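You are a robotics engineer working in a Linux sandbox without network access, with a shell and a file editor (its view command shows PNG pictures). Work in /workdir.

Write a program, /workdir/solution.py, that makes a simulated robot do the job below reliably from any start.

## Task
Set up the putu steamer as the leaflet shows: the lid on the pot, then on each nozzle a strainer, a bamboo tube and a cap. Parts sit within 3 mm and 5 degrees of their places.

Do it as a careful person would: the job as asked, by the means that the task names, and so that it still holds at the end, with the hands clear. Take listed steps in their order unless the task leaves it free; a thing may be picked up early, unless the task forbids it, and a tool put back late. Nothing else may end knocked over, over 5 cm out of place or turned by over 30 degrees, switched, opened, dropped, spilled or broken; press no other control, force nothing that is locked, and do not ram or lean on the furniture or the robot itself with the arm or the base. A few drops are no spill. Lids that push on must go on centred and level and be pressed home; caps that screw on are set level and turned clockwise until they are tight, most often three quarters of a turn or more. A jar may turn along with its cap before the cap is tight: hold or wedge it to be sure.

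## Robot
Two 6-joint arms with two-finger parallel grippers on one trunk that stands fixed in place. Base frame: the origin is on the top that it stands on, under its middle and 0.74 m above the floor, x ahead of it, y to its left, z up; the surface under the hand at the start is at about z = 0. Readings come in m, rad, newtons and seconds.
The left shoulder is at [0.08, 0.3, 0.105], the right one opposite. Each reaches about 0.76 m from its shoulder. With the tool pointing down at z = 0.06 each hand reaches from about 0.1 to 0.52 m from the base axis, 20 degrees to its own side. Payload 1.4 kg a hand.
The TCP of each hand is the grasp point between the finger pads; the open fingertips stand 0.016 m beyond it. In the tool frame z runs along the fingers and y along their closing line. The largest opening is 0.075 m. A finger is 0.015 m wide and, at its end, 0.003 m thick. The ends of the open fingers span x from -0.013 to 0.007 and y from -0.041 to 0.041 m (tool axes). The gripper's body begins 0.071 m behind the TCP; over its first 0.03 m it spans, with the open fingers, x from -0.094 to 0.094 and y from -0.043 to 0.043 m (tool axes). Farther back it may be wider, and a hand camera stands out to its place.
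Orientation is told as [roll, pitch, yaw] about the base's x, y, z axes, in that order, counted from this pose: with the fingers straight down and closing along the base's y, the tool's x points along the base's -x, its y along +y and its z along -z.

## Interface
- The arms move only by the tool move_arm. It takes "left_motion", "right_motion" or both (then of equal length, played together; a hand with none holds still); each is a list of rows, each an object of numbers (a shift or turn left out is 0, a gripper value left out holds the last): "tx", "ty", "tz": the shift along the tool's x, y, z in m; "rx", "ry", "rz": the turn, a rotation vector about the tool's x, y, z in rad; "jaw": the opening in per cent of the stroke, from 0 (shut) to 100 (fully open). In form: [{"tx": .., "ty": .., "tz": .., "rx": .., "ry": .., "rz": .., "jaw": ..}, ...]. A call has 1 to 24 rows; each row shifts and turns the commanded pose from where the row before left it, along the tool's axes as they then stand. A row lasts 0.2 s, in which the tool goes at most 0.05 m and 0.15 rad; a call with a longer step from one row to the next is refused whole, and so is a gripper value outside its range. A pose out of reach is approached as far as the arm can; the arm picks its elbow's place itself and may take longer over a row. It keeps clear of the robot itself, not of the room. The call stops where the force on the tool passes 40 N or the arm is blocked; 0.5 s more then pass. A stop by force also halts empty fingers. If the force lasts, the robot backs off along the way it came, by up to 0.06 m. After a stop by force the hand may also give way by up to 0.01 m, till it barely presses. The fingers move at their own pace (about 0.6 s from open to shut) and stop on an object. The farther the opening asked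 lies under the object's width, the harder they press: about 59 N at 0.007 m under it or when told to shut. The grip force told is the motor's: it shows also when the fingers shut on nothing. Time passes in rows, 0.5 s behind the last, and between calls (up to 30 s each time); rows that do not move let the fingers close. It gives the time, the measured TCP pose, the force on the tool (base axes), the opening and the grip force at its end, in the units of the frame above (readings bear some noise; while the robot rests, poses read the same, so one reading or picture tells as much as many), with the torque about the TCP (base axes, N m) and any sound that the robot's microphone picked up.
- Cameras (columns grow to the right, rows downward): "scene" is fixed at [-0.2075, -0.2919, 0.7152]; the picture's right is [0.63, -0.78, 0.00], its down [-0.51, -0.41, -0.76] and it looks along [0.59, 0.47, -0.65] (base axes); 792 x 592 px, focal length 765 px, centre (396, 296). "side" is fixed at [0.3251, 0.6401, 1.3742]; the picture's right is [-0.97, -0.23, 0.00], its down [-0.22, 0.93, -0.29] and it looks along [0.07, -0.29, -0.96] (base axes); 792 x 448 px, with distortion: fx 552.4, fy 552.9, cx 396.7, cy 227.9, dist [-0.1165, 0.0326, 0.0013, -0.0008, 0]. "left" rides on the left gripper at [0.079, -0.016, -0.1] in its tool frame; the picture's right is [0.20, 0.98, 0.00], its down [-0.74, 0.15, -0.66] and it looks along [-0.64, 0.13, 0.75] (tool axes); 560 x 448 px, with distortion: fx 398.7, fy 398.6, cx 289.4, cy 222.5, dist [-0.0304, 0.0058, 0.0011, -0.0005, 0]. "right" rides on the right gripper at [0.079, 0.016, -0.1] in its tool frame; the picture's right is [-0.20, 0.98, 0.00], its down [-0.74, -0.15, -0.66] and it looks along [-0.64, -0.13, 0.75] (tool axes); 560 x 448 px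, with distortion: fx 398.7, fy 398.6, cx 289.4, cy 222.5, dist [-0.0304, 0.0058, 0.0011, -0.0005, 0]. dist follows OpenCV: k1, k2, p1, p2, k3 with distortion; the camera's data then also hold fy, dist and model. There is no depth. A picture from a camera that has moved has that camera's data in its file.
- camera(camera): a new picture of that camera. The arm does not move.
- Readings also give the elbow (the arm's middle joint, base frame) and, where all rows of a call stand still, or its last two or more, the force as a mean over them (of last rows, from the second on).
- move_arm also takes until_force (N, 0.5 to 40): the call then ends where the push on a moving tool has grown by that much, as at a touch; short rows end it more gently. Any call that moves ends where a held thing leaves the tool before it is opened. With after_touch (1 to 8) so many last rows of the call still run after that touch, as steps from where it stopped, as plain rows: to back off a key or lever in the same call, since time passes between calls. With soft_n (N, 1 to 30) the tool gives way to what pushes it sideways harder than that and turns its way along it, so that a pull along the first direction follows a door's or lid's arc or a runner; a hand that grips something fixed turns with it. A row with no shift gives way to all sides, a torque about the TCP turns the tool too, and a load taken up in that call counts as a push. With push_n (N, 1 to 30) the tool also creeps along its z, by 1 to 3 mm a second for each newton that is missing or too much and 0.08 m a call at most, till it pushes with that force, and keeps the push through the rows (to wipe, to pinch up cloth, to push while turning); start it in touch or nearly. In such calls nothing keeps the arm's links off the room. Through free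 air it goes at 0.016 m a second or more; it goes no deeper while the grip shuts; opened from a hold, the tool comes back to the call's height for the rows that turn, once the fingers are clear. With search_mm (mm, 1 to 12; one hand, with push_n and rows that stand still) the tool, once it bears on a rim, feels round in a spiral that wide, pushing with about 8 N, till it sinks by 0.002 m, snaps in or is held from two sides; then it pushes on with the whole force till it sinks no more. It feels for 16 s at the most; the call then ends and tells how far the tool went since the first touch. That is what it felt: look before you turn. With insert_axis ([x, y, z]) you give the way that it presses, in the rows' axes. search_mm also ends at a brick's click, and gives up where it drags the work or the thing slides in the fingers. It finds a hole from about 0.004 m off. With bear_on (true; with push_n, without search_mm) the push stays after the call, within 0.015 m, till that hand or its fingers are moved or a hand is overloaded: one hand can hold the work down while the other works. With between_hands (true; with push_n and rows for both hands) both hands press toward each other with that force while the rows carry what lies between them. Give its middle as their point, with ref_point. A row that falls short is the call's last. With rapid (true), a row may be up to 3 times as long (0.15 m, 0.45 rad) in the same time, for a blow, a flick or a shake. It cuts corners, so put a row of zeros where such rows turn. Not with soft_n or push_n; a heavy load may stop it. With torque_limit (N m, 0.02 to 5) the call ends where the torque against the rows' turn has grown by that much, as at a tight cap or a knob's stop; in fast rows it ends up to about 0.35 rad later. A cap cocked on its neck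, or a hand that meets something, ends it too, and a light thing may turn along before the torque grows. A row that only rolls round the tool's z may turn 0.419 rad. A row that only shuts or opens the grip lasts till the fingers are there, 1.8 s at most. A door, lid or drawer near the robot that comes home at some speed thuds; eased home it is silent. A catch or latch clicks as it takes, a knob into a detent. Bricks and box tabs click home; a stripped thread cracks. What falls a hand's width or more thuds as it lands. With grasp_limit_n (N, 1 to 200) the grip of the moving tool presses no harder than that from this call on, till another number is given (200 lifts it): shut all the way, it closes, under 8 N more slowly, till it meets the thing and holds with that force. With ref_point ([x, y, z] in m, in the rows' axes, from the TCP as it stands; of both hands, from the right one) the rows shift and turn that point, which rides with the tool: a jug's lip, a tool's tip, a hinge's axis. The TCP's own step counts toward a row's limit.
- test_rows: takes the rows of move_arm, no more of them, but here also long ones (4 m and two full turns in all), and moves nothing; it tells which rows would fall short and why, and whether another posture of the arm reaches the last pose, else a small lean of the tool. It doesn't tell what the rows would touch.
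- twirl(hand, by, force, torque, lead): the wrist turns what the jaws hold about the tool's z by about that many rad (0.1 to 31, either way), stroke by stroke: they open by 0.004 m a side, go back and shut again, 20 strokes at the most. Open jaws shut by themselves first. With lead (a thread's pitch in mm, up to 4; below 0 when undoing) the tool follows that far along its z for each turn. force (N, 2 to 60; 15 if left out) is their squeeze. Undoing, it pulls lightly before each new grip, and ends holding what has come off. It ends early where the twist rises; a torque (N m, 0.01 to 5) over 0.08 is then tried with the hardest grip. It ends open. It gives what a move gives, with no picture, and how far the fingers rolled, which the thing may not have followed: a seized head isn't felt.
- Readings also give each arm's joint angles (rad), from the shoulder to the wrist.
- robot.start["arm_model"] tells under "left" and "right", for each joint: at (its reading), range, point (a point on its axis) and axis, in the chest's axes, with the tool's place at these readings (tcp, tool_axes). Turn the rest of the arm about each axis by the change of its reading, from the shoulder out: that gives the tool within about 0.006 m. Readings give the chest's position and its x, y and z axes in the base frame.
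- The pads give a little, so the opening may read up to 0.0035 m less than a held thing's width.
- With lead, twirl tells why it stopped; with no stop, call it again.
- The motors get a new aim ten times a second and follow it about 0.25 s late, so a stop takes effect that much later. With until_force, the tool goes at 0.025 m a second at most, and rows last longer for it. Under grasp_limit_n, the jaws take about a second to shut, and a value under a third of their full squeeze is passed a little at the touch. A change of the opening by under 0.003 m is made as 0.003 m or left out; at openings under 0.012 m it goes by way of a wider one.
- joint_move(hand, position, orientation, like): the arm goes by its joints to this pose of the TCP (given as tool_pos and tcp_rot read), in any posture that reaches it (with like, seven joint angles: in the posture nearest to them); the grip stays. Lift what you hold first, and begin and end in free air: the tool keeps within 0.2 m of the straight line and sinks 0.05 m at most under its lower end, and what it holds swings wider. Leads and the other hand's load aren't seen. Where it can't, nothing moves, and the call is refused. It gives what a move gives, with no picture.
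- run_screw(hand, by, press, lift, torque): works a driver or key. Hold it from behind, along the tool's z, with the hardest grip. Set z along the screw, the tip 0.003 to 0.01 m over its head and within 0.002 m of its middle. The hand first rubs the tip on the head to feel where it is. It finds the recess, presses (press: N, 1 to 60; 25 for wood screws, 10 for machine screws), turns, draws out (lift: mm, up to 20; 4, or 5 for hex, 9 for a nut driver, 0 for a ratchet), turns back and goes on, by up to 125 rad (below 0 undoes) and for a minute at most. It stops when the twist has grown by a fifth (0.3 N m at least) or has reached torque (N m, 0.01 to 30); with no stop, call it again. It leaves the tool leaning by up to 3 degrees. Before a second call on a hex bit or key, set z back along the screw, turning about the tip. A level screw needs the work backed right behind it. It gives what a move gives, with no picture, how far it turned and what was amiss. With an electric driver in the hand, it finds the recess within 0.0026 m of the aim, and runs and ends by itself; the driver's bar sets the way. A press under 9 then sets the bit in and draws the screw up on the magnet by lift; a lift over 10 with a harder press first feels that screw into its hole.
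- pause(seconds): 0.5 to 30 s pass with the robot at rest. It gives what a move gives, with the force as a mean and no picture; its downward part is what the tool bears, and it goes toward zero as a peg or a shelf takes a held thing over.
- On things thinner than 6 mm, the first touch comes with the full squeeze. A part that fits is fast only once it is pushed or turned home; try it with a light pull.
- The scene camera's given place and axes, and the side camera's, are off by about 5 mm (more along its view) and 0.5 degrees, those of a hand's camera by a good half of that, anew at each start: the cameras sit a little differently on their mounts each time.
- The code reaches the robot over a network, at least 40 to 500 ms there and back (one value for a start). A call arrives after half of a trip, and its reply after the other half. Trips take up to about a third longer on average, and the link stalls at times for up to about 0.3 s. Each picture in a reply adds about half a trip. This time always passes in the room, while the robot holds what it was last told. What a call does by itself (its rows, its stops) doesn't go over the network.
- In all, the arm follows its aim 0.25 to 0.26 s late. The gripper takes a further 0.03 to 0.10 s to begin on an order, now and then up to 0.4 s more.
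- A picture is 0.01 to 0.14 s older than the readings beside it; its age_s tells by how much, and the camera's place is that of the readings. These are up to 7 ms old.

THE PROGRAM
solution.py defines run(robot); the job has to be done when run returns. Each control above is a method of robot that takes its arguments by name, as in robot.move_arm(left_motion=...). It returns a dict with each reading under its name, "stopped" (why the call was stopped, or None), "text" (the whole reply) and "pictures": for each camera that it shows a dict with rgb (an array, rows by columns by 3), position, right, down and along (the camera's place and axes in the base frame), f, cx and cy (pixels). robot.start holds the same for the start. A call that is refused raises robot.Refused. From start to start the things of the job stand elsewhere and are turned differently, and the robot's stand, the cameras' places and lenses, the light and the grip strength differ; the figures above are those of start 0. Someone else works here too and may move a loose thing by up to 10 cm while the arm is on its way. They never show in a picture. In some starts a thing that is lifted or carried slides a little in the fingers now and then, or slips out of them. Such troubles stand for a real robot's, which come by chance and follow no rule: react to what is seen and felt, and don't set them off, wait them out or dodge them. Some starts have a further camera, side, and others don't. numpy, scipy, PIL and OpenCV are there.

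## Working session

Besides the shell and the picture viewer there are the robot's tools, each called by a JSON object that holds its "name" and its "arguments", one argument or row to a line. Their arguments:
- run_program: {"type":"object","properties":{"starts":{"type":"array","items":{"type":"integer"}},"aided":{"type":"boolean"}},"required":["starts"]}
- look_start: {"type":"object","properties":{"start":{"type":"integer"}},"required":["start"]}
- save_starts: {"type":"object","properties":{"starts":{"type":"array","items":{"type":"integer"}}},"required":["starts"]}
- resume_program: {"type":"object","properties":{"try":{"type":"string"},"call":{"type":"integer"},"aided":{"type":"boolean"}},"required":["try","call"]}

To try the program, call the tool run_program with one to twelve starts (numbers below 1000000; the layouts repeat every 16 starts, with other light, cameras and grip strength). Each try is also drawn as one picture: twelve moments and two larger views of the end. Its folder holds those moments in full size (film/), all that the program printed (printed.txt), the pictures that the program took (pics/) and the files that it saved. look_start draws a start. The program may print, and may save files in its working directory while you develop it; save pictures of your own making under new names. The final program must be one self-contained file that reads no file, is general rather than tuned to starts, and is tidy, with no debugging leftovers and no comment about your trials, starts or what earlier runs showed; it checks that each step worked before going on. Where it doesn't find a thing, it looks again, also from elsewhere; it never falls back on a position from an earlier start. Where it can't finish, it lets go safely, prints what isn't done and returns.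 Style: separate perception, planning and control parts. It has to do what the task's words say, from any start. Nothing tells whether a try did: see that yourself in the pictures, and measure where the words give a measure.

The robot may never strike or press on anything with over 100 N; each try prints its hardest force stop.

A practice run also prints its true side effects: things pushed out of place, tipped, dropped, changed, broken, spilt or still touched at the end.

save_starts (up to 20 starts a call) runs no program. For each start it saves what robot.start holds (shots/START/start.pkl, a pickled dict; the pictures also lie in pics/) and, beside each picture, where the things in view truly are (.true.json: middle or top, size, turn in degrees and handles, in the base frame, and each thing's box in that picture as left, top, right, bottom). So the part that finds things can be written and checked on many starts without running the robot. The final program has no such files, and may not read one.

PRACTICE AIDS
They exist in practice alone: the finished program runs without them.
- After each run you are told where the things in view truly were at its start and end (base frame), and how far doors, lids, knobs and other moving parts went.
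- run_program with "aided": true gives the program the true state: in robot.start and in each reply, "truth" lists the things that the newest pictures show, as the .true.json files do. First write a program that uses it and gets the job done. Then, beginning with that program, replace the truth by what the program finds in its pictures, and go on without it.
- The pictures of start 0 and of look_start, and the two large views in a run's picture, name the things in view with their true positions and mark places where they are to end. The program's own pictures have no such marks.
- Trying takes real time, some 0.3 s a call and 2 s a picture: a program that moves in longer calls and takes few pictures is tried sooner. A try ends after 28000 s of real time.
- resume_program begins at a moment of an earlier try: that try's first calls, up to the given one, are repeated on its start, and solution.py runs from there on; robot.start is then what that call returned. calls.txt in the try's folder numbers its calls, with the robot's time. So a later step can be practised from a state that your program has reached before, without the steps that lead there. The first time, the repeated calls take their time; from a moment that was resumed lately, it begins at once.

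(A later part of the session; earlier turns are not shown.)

```bash
cd /workdir; ls; ls dev dev/src; wc -l dev/src/*; cat dev/src/a_head.py dev/src/b_parts.py
```

```text
dev
pics
runs
shots
solution.py
start0
v
dev:
base.py
cal.pkl
crop.py
e1.py
e2.py
e3.py
e4.py
fing.pkl
g1.py
g2.py
g3.py
geo.py
h.py
k0.py
lib.py
lid.pkl
s1.py
s2.py
s3.py
s4.py
s5.py
s6.py
show1.py
src
t1.py
t2.py
t3.py
t4.py
t5.py
t6.py

dev/src:
a_head.py
b_parts.py
c_arm.py
d_track.py
f_world.py
g_view.py
h_plan.py
  115 dev/src/a_head.py
  168 dev/src/b_parts.py
  135 dev/src/c_arm.py
  244 dev/src/d_track.py
  189 dev/src/f_world.py
  253 dev/src/g_view.py
  186 dev/src/h_plan.py
 1290 total
"""Sets up a putu steamer: the lid on the pot, then a strainer, a tube and a cap on each nozzle.

Parts of this file: geometry, models of the parts and the arm, perception, planning, control, the job.
Lengths are in metres, angles in radians; a pose is a 4 x 4 matrix.
"""
import itertools

import cv2
import numpy as np
from scipy.spatial import ConvexHull
from scipy.spatial.distance import cdist
from scipy.spatial.transform import Rotation

MM = 0.001
DEG = np.pi / 180


# ======================================================================================================
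# Geometry
# ======================================================================================================

def skew(v):
    """Cross-product matrices of one or many vectors."""
    v = np.asarray(v, float)
    m = np.zeros(v.shape + (3,))
    m[..., 2, 1], m[..., 0, 2], m[..., 1, 0] = v[..., 0], v[..., 1], v[..., 2]
    return m - np.swapaxes(m, -1, -2)


def turn(vector):
    """Rotation matrices of one or many rotation vectors."""
    k = skew(vector)
    angle = np.linalg.norm(vector, axis=-1)[..., None, None] + 1e-12
    return np.eye(3) + np.sin(angle) / angle * k + (1 - np.cos(angle)) / angle ** 2 * (k @ k)


def turn_about(axis, angle):
    """Rotation matrices about a coordinate axis (0, 1 or 2) for one or many angles."""
    return turn(np.asarray(angle, float)[..., None] * np.eye(3)[axis])


def pose(position=(0, 0, 0), rotation=np.eye(3)):
    position, rotation = np.asarray(position, float), np.asarray(rotation, float)
    result = np.zeros(np.broadcast_shapes(position.shape[:-1], rotation.shape[:-2]) + (4, 4))
    result[..., :3, :3], result[..., :3, 3], result[..., 3, 3] = rotation, position, 1
    return result


def inverse(frame):
    return np.linalg.inv(frame)


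def carry(frame, points):
    """Points given in one or many frames, in the frames' parent."""
    origin = frame[..., :3, 3] if np.ndim(points) == 1 else frame[..., None, :3, 3]
    return np.asarray(points, float) @ np.swapaxes(frame[..., :3, :3], -1, -2) + origin


def nudge(step):
    """The poses of one or many steps [turn, shift]."""
    return pose(step[..., 3:], turn(step[..., :3]))


def step_between(first, second):
    """The step [turn, shift] that leads from one pose to another, in the axes of the first."""
    change = inverse(first) @ second
    return np.concatenate([Rotation.from_matrix(change[..., :3, :3]).as_rotvec(), change[..., :3, 3]], axis=-1)


def blend(first, second, shares):
    """Poses at these shares of the straight way from one pose to another."""
    return first @ nudge(np.asarray(shares, float)[..., None] * step_between(first, second))


def shifted(frame, offset):
    """A pose moved along its parent's axes."""
    return pose(offset) @ frame


def raised(frame, height):
    return shifted(frame, np.asarray(height, float)[..., None] * [0, 0, 1])


def standing(position, yaw=0.0):
    return pose(position, turn_about(2, yaw))


def yaw_of(frame):
    return np.arctan2(frame[1, 0] - frame[0, 1], frame[0, 0] + frame[1, 1])


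def unit(vector):
    return vector / (np.linalg.norm(vector, axis=-1, keepdims=True) + 1e-12)


def angle_between(first, second):
    return np.arccos(np.clip(unit(first) @ unit(second), -1, 1))


def aligning(first, second):
    """The shortest rotation that takes one direction to another."""
    return turn(unit(np.cross(first, second)) * angle_between(first, second))


def wrapped(angle, period=2 * np.pi):
    return (angle + period / 2) % period - period / 2


def circle(radius, count, start=0.0):
    angles = start + np.arange(count) * 2 * np.pi / count
    return np.c_[radius * np.cos(angles), radius * np.sin(angles), np.zeros(count)]


def flat_distance(first, second):
    return float(np.hypot(first[0] - second[0], first[1] - second[1]))


# ======================================================================================================
# Models of the parts
# ======================================================================================================

class Solid:
    """The convex hull of some corners."""

    def __init__(self, corners):
        self.planes = np.unique(ConvexHull(corners).equations.round(7), axis=0)

    def distance(self, points):
        """A lower bound of the points' distances; negative inside."""
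        return (points @ self.planes[:, :3].T + self.planes[:, 3]).max(axis=-1)

    def hides(self, points, eye, margin=0.0):
        """Which points lie behind the solid, grown by a margin, for an eye at this place."""
        outside = points @ self.planes[:, :3].T + self.planes[:, 3] - margin
        rate = (eye - points) @ self.planes[:, :3].T
        crossing = -outside / np.where(np.abs(rate) < 1e-12, 1e-12, rate)
        return np.where(rate < 0, crossing, 0).max(axis=1, initial=0) < np.where(rate < 0, 1, crossing).min(axis=1)


class Beads:
    """Spheres, as rows of x, y, z and radius."""

    def __init__(self, spheres):
        self.centres, self.radii = spheres[:, :3], spheres[:, 3]

    def distance(self, points):
        return (cdist(points.reshape(-1, 3), self.centres) - self.radii).min(axis=1).reshape(points.shape[:-1])

    def hides(self, points, eye, margin=0.0):
        ray, centres = points - eye, self.centres - eye
        length = np.linalg.norm(ray, axis=1, keepdims=True)
        along = ray / length @ centres.T
        nearest = np.clip(along, 0, length)
        return ((centres ** 2).sum(axis=1) + nearest * (nearest - 2 * along) < (self.radii + margin) ** 2).any(axis=1)


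class Wire:
    """Straight edges, each given by its two ends in mm."""

    spots, period = np.zeros((0, 3)), 2 * np.pi

    def __init__(self, edges):
        self.edges = MM * np.array(edges, float)
        self.middle = self.edges.mean(axis=(0, 1))

    def outline(self, eye, spacing):
        points, tangents = [], []
        for first, last in self.edges:
            count = int(np.clip(np.linalg.norm(last - first) / spacing, 2, 40))
            points.append(first + (np.arange(count)[:, None] + 0.5) / count * (last - first))
            tangents.append(np.tile(unit(last - first), (count, 1)))
        return np.vstack(points), np.vstack(tangents)


class Part:
    """A kind of part, made of round bodies with upright axes; its origin is the middle of its foot.

    All measures are given in mm.
    bodies: (x, y, profile) with the profile's (radius, height) from the bottom up;
    rings: (x, y, radius, height) of the circles that show as edges;
    patch: the lower and upper height of the widest stretch that shows the part's colour;
    grip: the width where it is held, and how far above the foot the fingers end;
    spots: the middles of small dark holes;
    period: the turn after which the part looks the same, if there is a least one.
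    """

    def __init__(self, name, count, colour, bodies, rings, patch, grip=(0, 0), mass=0.0, spots=(), period=None,
                 support=0.45):
        self.name, self.count, self.colour, self.mass, self.period = name, count, colour, mass, period
        self.support = support
        self.cones = MM * np.array([(x, y, *low, *high) for x, y, profile in bodies
                                    for low, high in zip(profile, profile[1:]) if high[1] > low[1]], float)
        self.rings = MM * np.array(rings, float)
        self.patch = MM * np.array(patch, float)
        self.grip_width, self.grip_height = MM * np.array(grip, float)
        self.spots = MM * np.array(spots, float).reshape(-1, 3)
        self.radius = self.cones[:, [2, 4]].max()
        self.height = self.cones[:, 5].max()
        self.middle = np.array([0, 0, self.height / 2])

    def outline(self, eye, spacing):
        """Points and tangents of the edges that an eye at this place (in the part's frame) sees."""
        points, tangents = [], []
        for x, y, radius, height in self.rings:
            around = circle(1.0, 2 * int(np.clip(np.pi * radius / spacing, 5, 70)))
            points.append([x, y, height] + radius * around)
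            tangents.append(around @ skew([0, 0, -1]))
        for x, y, low_radius, low, high_radius, high in self.cones:
            slope = (high_radius - low_radius) / (high - low)
            reach = (low_radius + slope * (eye[2] - low)) / max(np.hypot(eye[0] - x, eye[1] - y), 1e-6)
            count = min(int((high - low) / spacing), 20)
            if abs(reach) >= 1 or count == 0:
                continue
            for side in (1, -1):
                out = circle(1.0, 1, np.arctan2(eye[1] - y, eye[0] - x) + side * np.arccos(reach))[0]
                along = slope * out + [0, 0, 1]
                rise = (np.arange(count) + 0.5) / count * (high - low)
                points.append([x, y, low] + low_radius * out + rise[:, None] * along)
                tangents.append(np.tile(unit(along), (count, 1)))
        points, tangents = np.vstack(points), np.vstack(tangents)
        seen = ~self.hides(points, eye, -0.2 * MM)
        return points[seen], tangents[seen]

    def hides(self, points, eye, margin=0.0):
        """Which points lie behind the part, grown by a margin, for an eye at this place."""
        x, y, low_radius, low, high_radius, high = self.cones.T
        ray = eye - points
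        rise = np.where(np.abs(ray[:, 2:]) < 1e-9, 1e-9, ray[:, 2:])
        ends = (low - max(margin, 0) - points[:, 2:]) / rise, (high + margin - points[:, 2:]) / rise
        first, last = np.clip(np.minimum(*ends), 0, 1), np.clip(np.maximum(*ends), 0, 1)
        slope = (high_radius - low_radius) / (high - low)
        radius, growth = low_radius + margin + slope * (points[:, 2:] - low), slope * rise
        dx, dy = points[:, :1] - x, points[:, 1:2] - y
        a = ray[:, :1] ** 2 + ray[:, 1:2] ** 2 - growth ** 2
        b = dx * ray[:, :1] + dy * ray[:, 1:2] - radius * growth
        c = dx ** 2 + dy ** 2 - radius ** 2
        nearest = np.clip(-b / np.maximum(a, 1e-12), first, last)
        inside = np.minimum.reduce([(a * s + 2 * b) * s + c for s in (first, nearest, last)]) < 0
        return (inside & (last > first)).any(axis=1)

    def distance(self, points):
        """A lower bound of the points' distances; negative inside."""
        x, y, low_radius, low, high_radius, high = self.cones.T
        slope = (high_radius - low_radius) / (high - low)
        out, height = np.hypot(points[..., :1] - x, points[..., 1:2] - y), points[..., 2:]
        beside = np.maximum(out - np.maximum(low_radius, high_radius), 0)
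        beyond = np.maximum(low - height, height - high)
        flank = (out - low_radius - slope * (height - low)) / np.hypot(1, slope)
        return np.maximum(flank, np.where(beyond > 0, np.hypot(beside, beyond), beyond)).min(axis=-1)

    def beads(self):
        """Spheres that cover the part where it may meet something."""
        size = min(self.radius, self.height) / 2
        levels = np.linspace(size, self.height - size, int(self.height / size) - 1)
        ring = circle(self.radius - size, int(2.5 * self.radius / size) + 3)
        return np.array([(x, y, level, 1.15 * size) for x, y, _ in ring for level in levels])


NOZZLES = circle(62.0, 3)[:, :2]
POT = Part("pot", 1, "grey", bodies=[(0, 0, [(100, 0), (100, 75)])], rings=[(0, 0, 100, 75), (0, 0, 98, 75)],
           patch=(75, 75), support=0.55)
LID = Part("lid", 1, "grey",
           bodies=[(0, 0, [(97, 0), (97, 8), (104, 8), (104, 11)]),
                   (0, 0, [(7.9, 11), (11.9, 19.5), (11.9, 34), (9, 37)])]
           + [(x, y, [(17.4, 11), (17.4, 21), (15.4, 23), (4.9, 23), (4.9, 29), (3, 31.2)]) for x, y in NOZZLES],
           rings=[(0, 0, 104, 11), (0, 0, 104, 8), (0, 0, 7.9, 11), (0, 0, 9, 37)]
           + [(x, y, *ring) for x, y in NOZZLES for ring in ((17.4, 21), (15.4, 23), (2.3, 31.25))],
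           patch=(10, 11), grip=(24, 15), mass=0.45, period=120 * DEG)
STRAINER = Part("strainer", 3, "brass", bodies=[(0, 0, [(16, 0), (16, 11.5), (14.5, 13)])],
                rings=[(0, 0, 16, 0), (0, 0, 16, 11.5)], patch=(8, 13), grip=(32, 2.5), mass=0.06,
                spots=np.vstack([circle(0, 1), circle(5.5, 6), circle(11, 12)]) + [0, 0, 13.1])
TUBE = Part("tube", 3, "bamboo", bodies=[(0, 0, [(23, 0), (23, 80)])],
            rings=[(0, 0, 23, 0), (0, 0, 23.2, 39), (0, 0, 23.2, 41), (0, 0, 23, 80), (0, 0, 19.3, 80)],
            patch=(0, 80), grip=(46, 46), mass=0.04)
CAP = Part("cap", 3, "wood",
           bodies=[(0, 0, [(17.5, 0), (17.5, 8), (23.5, 8), (23.5, 12), (7, 16.5), (8, 20), (8, 28), (6, 30)])],
           rings=[(0, 0, 23.5, 8), (0, 0, 23.5, 12), (0, 0, 8, 28), (0, 0, 6, 30)],
           patch=(8, 12), grip=(16, 18.5), mass=0.02)
PARTS = (LID, POT, TUBE, CAP, STRAINER)

LEAFLET_FACE = np.array([(-210, -96, 3), (210, -96, 3), (210, 51, 263), (-210, 51, 263)])
LEAFLET_EDGES = Wire(np.stack([LEAFLET_FACE, np.roll(LEAFLET_FACE, 1, axis=0)], axis=1))
LEAFLET = Solid(MM * np.vstack([LEAFLET_FACE, [(-210, 97, 0), (210, 97, 0)]]))
```

```bash
cd /workdir; cat dev/src/c_arm.py dev/src/d_track.py
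```

```text
# ======================================================================================================
# Model of the arms
# ======================================================================================================

FULL_OPENING = 0.075
TOOL_DOWN = np.diag([-1.0, 1.0, -1.0])


def tool_rotation(heading, tilt):
    """The tool leaning from straight down towards a heading, with its closing line level."""
    return turn_about(2, heading) @ turn_about(1, -np.asarray(tilt, float)) @ TOOL_DOWN


def beads(first, last, count):
    """Spheres (x, y, z, radius) in a row from one to another, given in mm."""
    return MM * np.linspace(first, last, count)


FINGER_BEADS = np.vstack([  # x, outwards from the pad, z, radius
    beads((5.5, 1.5, 14.5, 1.5), (-11.5, 1.5, 14.5, 1.5), 3),
    beads((5, 2.5, 6, 2.5), (-14, 2.5, 6, 2.5), 3),
    beads((4, 3.5, -4, 3.5), (-17, 3.5, -4, 3.5), 3),
    beads((2, 5, -15, 5), (-22, 5, -15, 5), 3),
    beads((0, 8, -27, 7.5), (-32, 8, -27, 7.5), 3),
    beads((-2, 11, -40, 10), (-50, 11, -40, 10), 4),
    beads((-5, 14, -55, 13), (-73, 14, -55, 13), 4)])
FINGER_CORNERS = MM * np.array([(7, 0, 16), (7, 3, 16), (-11, 0, 16), (-11, 3, 16), (7, 2, -60), (7, 23, -50),
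                                (7, 24, -62), (-66, 2, -60), (-66, 24, -60)])
FINGER_EDGES = np.array([  # the outline of the open left hand's fingers for its own camera, in mm
    [(8.9, -39.5, 8.3), (9.8, -43.0, -14.8)], [(10.0, -44.6, -19.8), (11.4, -55.5, -48.8)],
    [(-12.1, -36.7, 4.6), (-48.4, -38.3, -46.6)], [(8.8, -36.8, 11.1), (8.8, -38.8, 11.1)],
    [(5.7, -36.3, 11.2), (-7.3, -36.8, 10.8)], [(5.9, 41.7, 8.9), (6.5, 45.2, -14.1)],
    [(6.6, 47.7, -19.1), (7.1, 59.0, -48.0)], [(-14.9, 37.6, 5.2), (-44.0, 37.5, -35.8)],
    [(5.8, 39.1, 15.9), (5.7, 41.1, 16.0)]])
PALM = Solid(MM * np.array(list(itertools.product((-94, 10), (-60, 60), (-66, -90)))))
MOTOR_BEADS = np.vstack([beads((x, -32, -77, 18), (x, 32, -77, 18), 3) for x in (-8, -44, -79)]
                        + [beads((-44, 0, -110, 36), (-44, 0, -166, 36), 3)])
STAND_BEADS = np.vstack([beads((0, 0, 15, 55), (0, 0, 60, 50), 2), beads((-10, 0, 100, 30), (-153, 5, 540, 30), 13),
                         beads((-155, 5, 590, 35), (-158, 5, 680, 45), 3),
                         beads((-112, -20, 655, 62), (-112, 60, 655, 62), 2)]
                        + [beads((x, y - 85, -12, 24), (x, y + 85, -12, 24), 7) for x in (45, 75) for y in (300, -300)])


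class ArmModel:
    """Kinematics and outline of one arm. Joint angles are the six that move, from the shoulder on."""

    LOW = np.array([-2.583, -1.536, 0.035, -1.536, 0.035, -2.059])
    HIGH = np.array([3.019, 2.059, 3.054, 1.536, 3.107, 2.059])
    STRAIGHT = np.array([0, 0, 0, 0, np.pi / 2, 0])
    UPPER_ARM, FOREARM, ELBOW_BEND = 0.264, np.hypot(0.06, 0.245), np.arctan2(0.06, 0.245)
    PIVOTS = np.array([(0, 0, 0), (0.02, 0, 0), (0.02, 0, 0.264), (-0.04, 0, 0.509), (-0.04, 0, 0.583),
                       (-0.04, 0, 0.583)])
    WRIST_TO_TOOL = np.array([0.044, 0, 0.1663])
    MASSES = (0, 1.3, 0.9, 0.45, 0.35, 0.55)
    CENTRES = ((0, 0, 0), (0.02, 0, 0.13), (-0.03, 0, 0.385), (-0.04, 0, 0.56), (-0.04, 0, 0.59), (-0.035, 0, 0.66))

    def __init__(self, side):
        self.side, self.sign = side, 1 if side == "left" else -1
        self.origin = np.array([0.06, 0.3 * self.sign, 0.105])
        self.axes = np.array([(0, 0, -self.sign), (0, 1, 0), (0, 1, 0), (0, 1, 0), (-self.sign, 0, 0),
                              (0, 0, -self.sign)], float)
        camera = (87, -16 * self.sign, -110)
        self.hand_beads = np.vstack([MOTOR_BEADS, beads((0, -5 * self.sign, -110, 7), (*camera, 7), 5)[:-1],
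                                     beads((*camera, 14), (*camera, 14), 1)])
        self.link_beads = [beads((0, 0, -85, 42), (15, 0, 0, 45), 3),
                           beads((20, 0, 55, 36), (20, 0, 210, 36), 4),
                           np.vstack([beads((20, 0, 264, 50), (-35, 0, 310, 46), 2),
                                      beads((-40, 0, 365, 33), (-40, 0, 465, 33), 3)]),
                           beads((-40, 0, 509, 42), (-100, 0, 580, 42), 3)]

    def links(self, joints):
        """How each of the six links has moved from where it is in the straight, upright arm."""
        turns = turn((np.asarray(joints) - self.STRAIGHT)[..., None] * self.axes)
        moves = pose(self.PIVOTS - np.einsum("...jab,jb->...ja", turns, self.PIVOTS), turns)
        frames = [pose(self.origin)]
        for joint in range(6):
            frames.append(frames[-1] @ moves[..., joint, :, :])
        return frames[1:]

    def tool(self, joints):
        return self.links(joints)[5] @ pose(self.PIVOTS[5] + self.WRIST_TO_TOOL)

    def solve(self, tool):
        """Joint angles for one or many tool poses, with the elbow up; NaN where out of reach."""
        wrist = carry(tool, -self.WRIST_TO_TOOL) - self.origin
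        swing = np.arctan2(wrist[..., 1], wrist[..., 0])
        local = turn_about(2, -swing) @ tool[..., :3, :3]
        yaw = np.arcsin(np.clip(local[..., 1, 2], -1, 1))
        pitch = np.arctan2(local[..., 0, 2], local[..., 2, 2]) % (2 * np.pi)
        out = np.hypot(wrist[..., 0], wrist[..., 1]) - 0.02 - 0.074 * np.sin(pitch)
        up = wrist[..., 2] - 0.074 * np.cos(pitch)
        cosine = (out ** 2 + up ** 2 - self.UPPER_ARM ** 2 - self.FOREARM ** 2) / (2 * self.UPPER_ARM * self.FOREARM)
        bend = np.arccos(np.where(np.abs(cosine) <= 1, cosine, np.nan))
        shoulder = np.arctan2(out, up) - np.arctan2(self.FOREARM * np.sin(bend),
                                                    self.UPPER_ARM + self.FOREARM * np.cos(bend))
        elbow = bend + self.ELBOW_BEND
        rest = turn_about(0, yaw) @ turn_about(1, -pitch) @ local
        return np.stack([-self.sign * swing, shoulder, elbow, pitch - shoulder - elbow, np.pi / 2 + self.sign * yaw,
                         -self.sign * np.arctan2(rest[..., 1, 0], rest[..., 0, 0])], axis=-1)

    def leeway(self, joints):
        """How far the joints are from their stops and from postures in which the arm steers badly."""
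        low = np.maximum(self.LOW, [-2.3, -0.9, self.ELBOW_BEND + 0.1, -9, 0.4, -9])
        high = np.minimum(self.HIGH, [2.3, 9, 2.95, 9, np.pi - 0.4, 9])
        wrist = carry(self.links(joints)[4], self.PIVOTS[4]) - self.origin
        swing = -self.sign * joints[..., 0]
        out = wrist[..., 0] * np.cos(swing) + wrist[..., 1] * np.sin(swing)
        return np.nan_to_num(np.minimum(np.minimum(joints - low, high - joints).min(axis=-1), 5 * (out - 0.08)), nan=-1)

    def torques(self, joints, load):
        """The joints' torques from the arm's weight and a mass at the tool."""
        frames = self.links(joints)
        mass, moment, torques = load, load * carry(frames[5], self.PIVOTS[5] + self.WRIST_TO_TOOL), []
        for joint in range(5, -1, -1):
            frame = frames[joint]
            mass, moment = mass + self.MASSES[joint], moment + self.MASSES[joint] * carry(frame, self.CENTRES[joint])
            twist = np.cross(moment - mass * carry(frame, self.PIVOTS[joint]), [0, 0, -9.81])
            torques.insert(0, (twist * (frame[..., :3, :3] @ self.axes[joint])).sum(axis=-1))
        return np.stack(torques, axis=-1)

    def finger_beads(self, opening):
        return np.vstack([(FINGER_BEADS + [0, opening / 2, 0, 0]) * [1, side, 1, 1] for side in (1, -1)])

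    def fingers(self, opening):
        return [Solid((FINGER_CORNERS + [0, opening / 2, 0]) * [1, side, 1]) for side in (1, -1)]

    def outline(self, joints, opening):
        """Spheres that cover the fingers, the rest of the hand and the links: centres and radii."""
        frames = self.links(joints)
        groups = [(self.tool(joints), np.vstack([self.finger_beads(opening), self.hand_beads]))]
        groups += list(zip(frames, self.link_beads))
        return (np.concatenate([carry(frame, spheres[:, :3]) for frame, spheres in groups], axis=-2),
                np.concatenate([spheres[:, 3] for _, spheres in groups]))


# ======================================================================================================
# Perception: pictures, and fitting a model to one
# ======================================================================================================

def reported_pose(data):
    return pose(data["position"], Rotation.from_matrix(np.c_[data["right"], data["down"], data["along"]]).as_matrix())


class Picture:
    """One camera picture, with the camera's lens and its pose as reported."""

    def __init__(self, data):
        self.rgb = np.asarray(data["rgb"], np.float32)
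        self.height, self.width = self.rgb.shape[:2]
        self.reported = reported_pose(data)
        self.focal = np.array([data["f"], data.get("fy") or data["f"]], float)
        self.centre = np.array([data["cx"], data["cy"]], float)
        self.distortion = np.zeros(5) if data.get("dist") is None else np.asarray(data["dist"], float)
        self.smooth = cv2.GaussianBlur(self.rgb, (0, 0), 0.8)
        self.slopes = colour_slopes(self.smooth)
        self.grain = max(float(np.percentile(np.sqrt(self.slopes[..., 2]), 35)), 0.4)
        self.directions = cv2.GaussianBlur(edge_directions(self.slopes, 5 * self.grain), (0, 0), 1.0)

    def project(self, points):
        """Pixels of points in the camera's frame; points that are far out of view get negative ones."""
        depth = np.maximum(points[..., 2], 1e-3)
        x, y = points[..., 0] / depth, points[..., 1] / depth
        k1, k2, p1, p2, k3 = self.distortion
        r2 = np.minimum(x * x + y * y, 2.0)
        gain = 1 + r2 * (k1 + r2 * (k2 + r2 * k3))
        bent = np.stack([x * gain + 2 * p1 * x * y + p2 * (r2 + 2 * x * x),
                         y * gain + 2 * p2 * x * y + p1 * (r2 + 2 * y * y)], axis=-1)
        return np.where(r2[..., None] < 2.0, bent * self.focal + self.centre, -1000.0)

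    def contains(self, pixels, border=2):
        return ((pixels >= border) & (pixels < [self.width - 1 - border, self.height - 1 - border])).all(axis=-1)

    def flow(self, frame, points):
        """How the pixels of a part's points change with a step of the part: points by 2 by 6."""
        seen = carry(frame, points)
        pixels = self.project(seen)
        lens = np.stack([self.project(seen + 1e-5 * axis) - pixels for axis in np.eye(3)], axis=-1) / 1e-5
        motion = np.concatenate([-skew(points), np.broadcast_to(np.eye(3), (len(points), 3, 3))], axis=2)
        return pixels, lens @ frame[:3, :3] @ motion


def sample(image, pixels):
    """An image's values at a two-dimensional array of pixels."""
    pixels = np.asarray(pixels, np.float32)
    return cv2.remap(image, pixels[..., 0], pixels[..., 1], cv2.INTER_LINEAR, borderMode=cv2.BORDER_CONSTANT)


def colour_slopes(image):
    """Per pixel, the squared colour gradient: its two double-angle parts and its size."""
    gx, gy = (cv2.Sobel(image, cv2.CV_32F, *order, scale=1 / 8) for order in ((1, 0), (0, 1)))
    xx, yy, xy = (gx * gx).sum(axis=2), (gy * gy).sum(axis=2), (gx * gy).sum(axis=2)
    return np.dstack([xx - yy, 2 * xy, xx + yy])


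def edge_directions(slopes, level):
    """Double-angle vectors across the edges, of length 1 where an edge is well above the level."""
    return slopes[..., :2] / (slopes[..., 2:] + np.float32(level ** 2))


def doubled(normals):
    return np.stack([normals[..., 0] ** 2 - normals[..., 1] ** 2, 2 * normals[..., 0] * normals[..., 1]], axis=-1)


class Fit:
    """A model's pose in a camera's frame, what the picture tells of it, and how well it bears it out."""

    def __init__(self, frame, information=np.zeros((6, 6)), support=0.0, count=0, spots=0):
        self.frame, self.information = frame, information
        self.support, self.count, self.spots = support, count, spots

    @property
    def merit(self):
        return self.support * self.count / (self.count + 30) + 0.02 * self.spots


class Tracker:
    """Fits a model's outline to the edges in one picture. `hidden` tells which points in the camera's
    frame other things cover."""

    def __init__(self, picture, model, hidden):
        self.picture, self.model, self.hidden = picture, model, hidden

    def outline(self, frame, spacing):
        """The pixels of the outline's points in view, their normals, and their flow with a step of the model."""
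        distance = np.linalg.norm(carry(frame, self.model.middle))
        points, tangents = self.model.outline(inverse(frame)[:3, 3], spacing * distance / self.picture.focal[0])
        pixels, flow = self.picture.flow(frame, points)
        along = unit(np.einsum("nij,nj->ni", flow[:, :, 3:], tangents))
        seen = self.picture.contains(pixels) & ~self.hidden(carry(frame, points))
        return pixels[seen], np.c_[along[:, 1], -along[:, 0]][seen], flow[seen]

    def guesses(self, expected, doubt):
        """Poses that span the ways in which the outline may be deformed, and how far it may have slid."""
        _, normals, flow = self.outline(expected, 6)
        if len(normals) < 8:
            return [], 0
        root = np.linalg.cholesky(doubt)
        motion = np.einsum("ni,nij->nj", normals, flow) @ root
        slide = np.linalg.lstsq(normals, motion, rcond=0.05)[0]
        _, sizes, modes = np.linalg.svd((motion - normals @ slide) / np.sqrt(len(normals)), full_matrices=False)
        for pitch in (1.5, 2, 3, 4, 6, 9, 15, 30):
            counts = np.rint(2.2 * sizes / pitch).astype(int)
            if np.prod(2 * counts + 1) <= 100:
                break
        grid = np.array(list(itertools.product(*[np.arange(-n, n + 1) * 2.2 / max(n, 1) for n in counts])))
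        grid = grid[np.linalg.norm(grid, axis=1) < 3.2]
        return expected @ nudge(grid @ modes @ root.T), np.clip(3 * np.linalg.norm(slide, 2), 3, 60)

    def search(self, guesses, reach, keep=2):
        """The best few of the guesses, each slid across the picture by up to `reach` pixels."""
        reach = int(reach)
        field = np.pad(self.picture.directions, ((reach, reach), (reach, reach), (0, 0)))
        size = 2 * reach + 1
        found = []
        for frame in guesses:
            pixels, normals, _ = self.outline(frame, 6)
            if len(pixels) < 8:
                continue
            total = np.zeros((size, size), np.float32)
            for (u, v), direction in zip(np.rint(pixels).astype(int), doubled(normals).astype(np.float32)):
                total += field[v:v + size, u:u + size] @ direction
            row, column = np.unravel_index(total.argmax(), total.shape)
            middle = carry(frame, self.model.middle)
            slid = middle + np.r_[(np.array([column, row]) - reach) / self.picture.focal * middle[2], 0]
            found.append((total.max() / (len(pixels) + 15), pose(rotation=aligning(middle, slid)) @ frame))
        return [frame for _, frame in sorted(found, key=lambda entry: -entry[0])[:keep]]

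    def edges(self, pixels, normals, width):
        """Along each normal, the offsets and strengths (0 to 1) of the edges that run with the outline."""
        offsets = np.arange(-width, width + 0.1, 0.5)
        slopes = sample(self.picture.slopes, pixels[:, None] + offsets[:, None] * normals[:, None])
        size = np.sqrt(np.maximum(np.einsum("nsk,nk->ns", slopes[..., :2], doubled(normals)), 0))
        before, here, after = size[:, :-2], size[:, 1:-1], size[:, 2:]
        peak = (here >= before) & (here > after)
        places = offsets[1:-1] + 0.25 * (before - after) / np.minimum(before - 2 * here + after, -1e-6)
        return np.where(peak, places, 0), peak * here ** 3 / (here ** 3 + (3.5 * self.picture.grain) ** 3)

    def refine(self, frame, expected, doubt, spots=None, rounds=((6, 2.0), (4, 1.2), (3, 0.7))):
        """Pulls the outline onto the edges; `doubt` is the covariance of a step from the expected pose."""
        prior = np.linalg.inv(doubt)
        for width, blur in rounds:
            pixels, normals, flow = self.outline(frame, 3)
            if len(pixels) < 12:
                return Fit(frame)
            motion = np.einsum("ni,nij->nj", normals, flow)
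            places, strengths = self.edges(pixels, normals, width)
            held_matrix, held_pull = prior, -prior @ step_between(expected, frame)
            if spots is not None:
                centres, flow = self.picture.flow(frame, spots[0])
                flow, miss = flow.reshape(-1, 6) / 0.3, (spots[1] - centres).ravel() / 0.3
                blind = across(flow[:, 2])
                held_matrix, held_pull = held_matrix + flow.T @ blind @ flow, held_pull + flow.T @ blind @ miss
            step = np.zeros(6)
            for spread in blur * np.array([1.4, 1.2, 1, 0.9, 0.8, 0.7]):
                likely = strengths * np.exp(-0.5 * ((places - (motion @ step)[:, None]) / spread) ** 2)
                share = likely / (likely.sum(axis=1, keepdims=True) + 0.15)
                weight = (strengths * share).sum(axis=1) / (spread + 0.3) ** 2
                target = (share * places).sum(axis=1) / (share.sum(axis=1) + 1e-9)
                matrix = motion.T @ (weight[:, None] * motion) + held_matrix
                step = np.linalg.solve(matrix, motion.T @ (weight * target) + held_pull)
            frame = frame @ nudge(step)
        close = np.abs(places - (motion @ step)[:, None]) < 0.9
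        support = float((strengths * close).max(axis=1).mean())
        return Fit(frame, matrix - prior, support, len(pixels), 0 if spots is None else len(spots[0]))

    def match_spots(self, frame):
        """The model slid onto its pattern of dark holes: the pose and the pairs of points and pixels, or None."""
        picture, spots = self.picture, self.model.spots
        middle = carry(frame, spots[0])
        radius = self.model.radius * picture.focal[0] / middle[2]
        centre = picture.project(middle)
        if radius < 20 or not picture.contains(centre):
            return None
        blobs = dark_blobs(picture.rgb[..., 0], centre, 1.3 * radius, 0.035 * radius)
        if len(blobs) < 9:
            return None
        best = (0, None)
        shifts = blobs[np.linalg.norm(blobs - centre, axis=1) < 0.3 * radius] - centre
        for yaw, shift in itertools.product(np.arange(0, 60, 4) * DEG, shifts):
            turned = frame @ standing([0, 0, 0], yaw)
            gaps = cdist(picture.project(carry(turned, spots)) + shift, blobs)
            score = np.exp(-0.5 * (gaps.min(axis=1) / (0.045 * radius)) ** 2).sum()
            if score > best[0]:
                best = (score, turned, gaps.argmin(axis=1), gaps.min(axis=1) < 0.09 * radius)
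        if best[0] < 7:
            return None
        _, turned, partner, good = best
        damping = np.diag(1 / np.square([0.1, 0.1, 1, 0.02, 0.02, 0.02]))
        for limit in (0.06 * radius, 0.035 * radius, 0.7):
            pixels, flow = picture.flow(turned, spots[good])
            flow = flow.reshape(-1, 6)
            miss = (blobs[partner[good]] - pixels).ravel()
            turned = turned @ nudge(np.linalg.solve(flow.T @ flow + 0.1 * damping, flow.T @ miss))
            gaps = cdist(picture.project(carry(turned, spots)), blobs)
            partner, good = gaps.argmin(axis=1), gaps.min(axis=1) < limit
            if good.sum() < 10:
                return None
        back = standing([0, 0, 0], step_between(frame, turned)[2])
        return turned @ inverse(back), (carry(back, spots[good]), blobs[partner[good]])

    def fit(self, expected, doubt):
        """The best fit near an expected pose; `doubt` is the covariance of a step from that pose."""
        best = Fit(expected)
        loose = 9 * doubt + np.diag(np.square([2 * DEG] * 3 + [2 * MM] * 3))
        for frame in self.search(*self.guesses(expected, doubt)):
            fit = self.refine(frame, expected, loose)
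            matched = self.match_spots(fit.frame) if len(self.model.spots) else None
            if matched:
                fit = self.refine(matched[0], expected, loose, matched[1], rounds=((3, 1.0), (3, 0.7)))
            if fit.merit > best.merit:
                best = fit
        return best


def across(direction):
    """The matrix that takes a direction's share out of vectors."""
    return np.eye(len(direction)) - np.outer(unit(direction), unit(direction))


def dark_blobs(channel, centre, reach, size):
    """The middles of small dark blobs around a pixel."""
    left, top = np.maximum(np.rint(centre - reach).astype(int), 0)
    patch = np.log(channel[top:int(centre[1] + reach) + 1, left:int(centre[0] + reach) + 1] + 10)
    smooth = cv2.GaussianBlur(patch, (0, 0), max(0.7 * size, 0.7))
    kernel = cv2.getStructuringElement(cv2.MORPH_ELLIPSE, (2 * int(2.5 * size) + 3,) * 2)
    depth = cv2.morphologyEx(smooth, cv2.MORPH_BLACKHAT, kernel)
    peaks = (depth >= cv2.dilate(depth, np.ones((5, 5), np.uint8))) & (depth > 0.07)
    half = int(1.8 * size + 1.5)
    across, down = np.meshgrid(*[np.arange(-half, half + 1)] * 2)
    blobs = []
    for row, column in np.argwhere(peaks[half:-half, half:-half]) + half:
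        window = depth[row - half:row + half + 1, column - half:column + half + 1] - 0.45 * depth[row, column]
        labels = cv2.connectedComponents((window > 0).astype(np.uint8), connectivity=4)[1]
        weight = window * (labels == labels[half, half])
        blobs.append([left + column + (weight * across).sum() / weight.sum(),
                      top + row + (weight * down).sum() / weight.sum()])
    return np.array(blobs).reshape(-1, 2)
```

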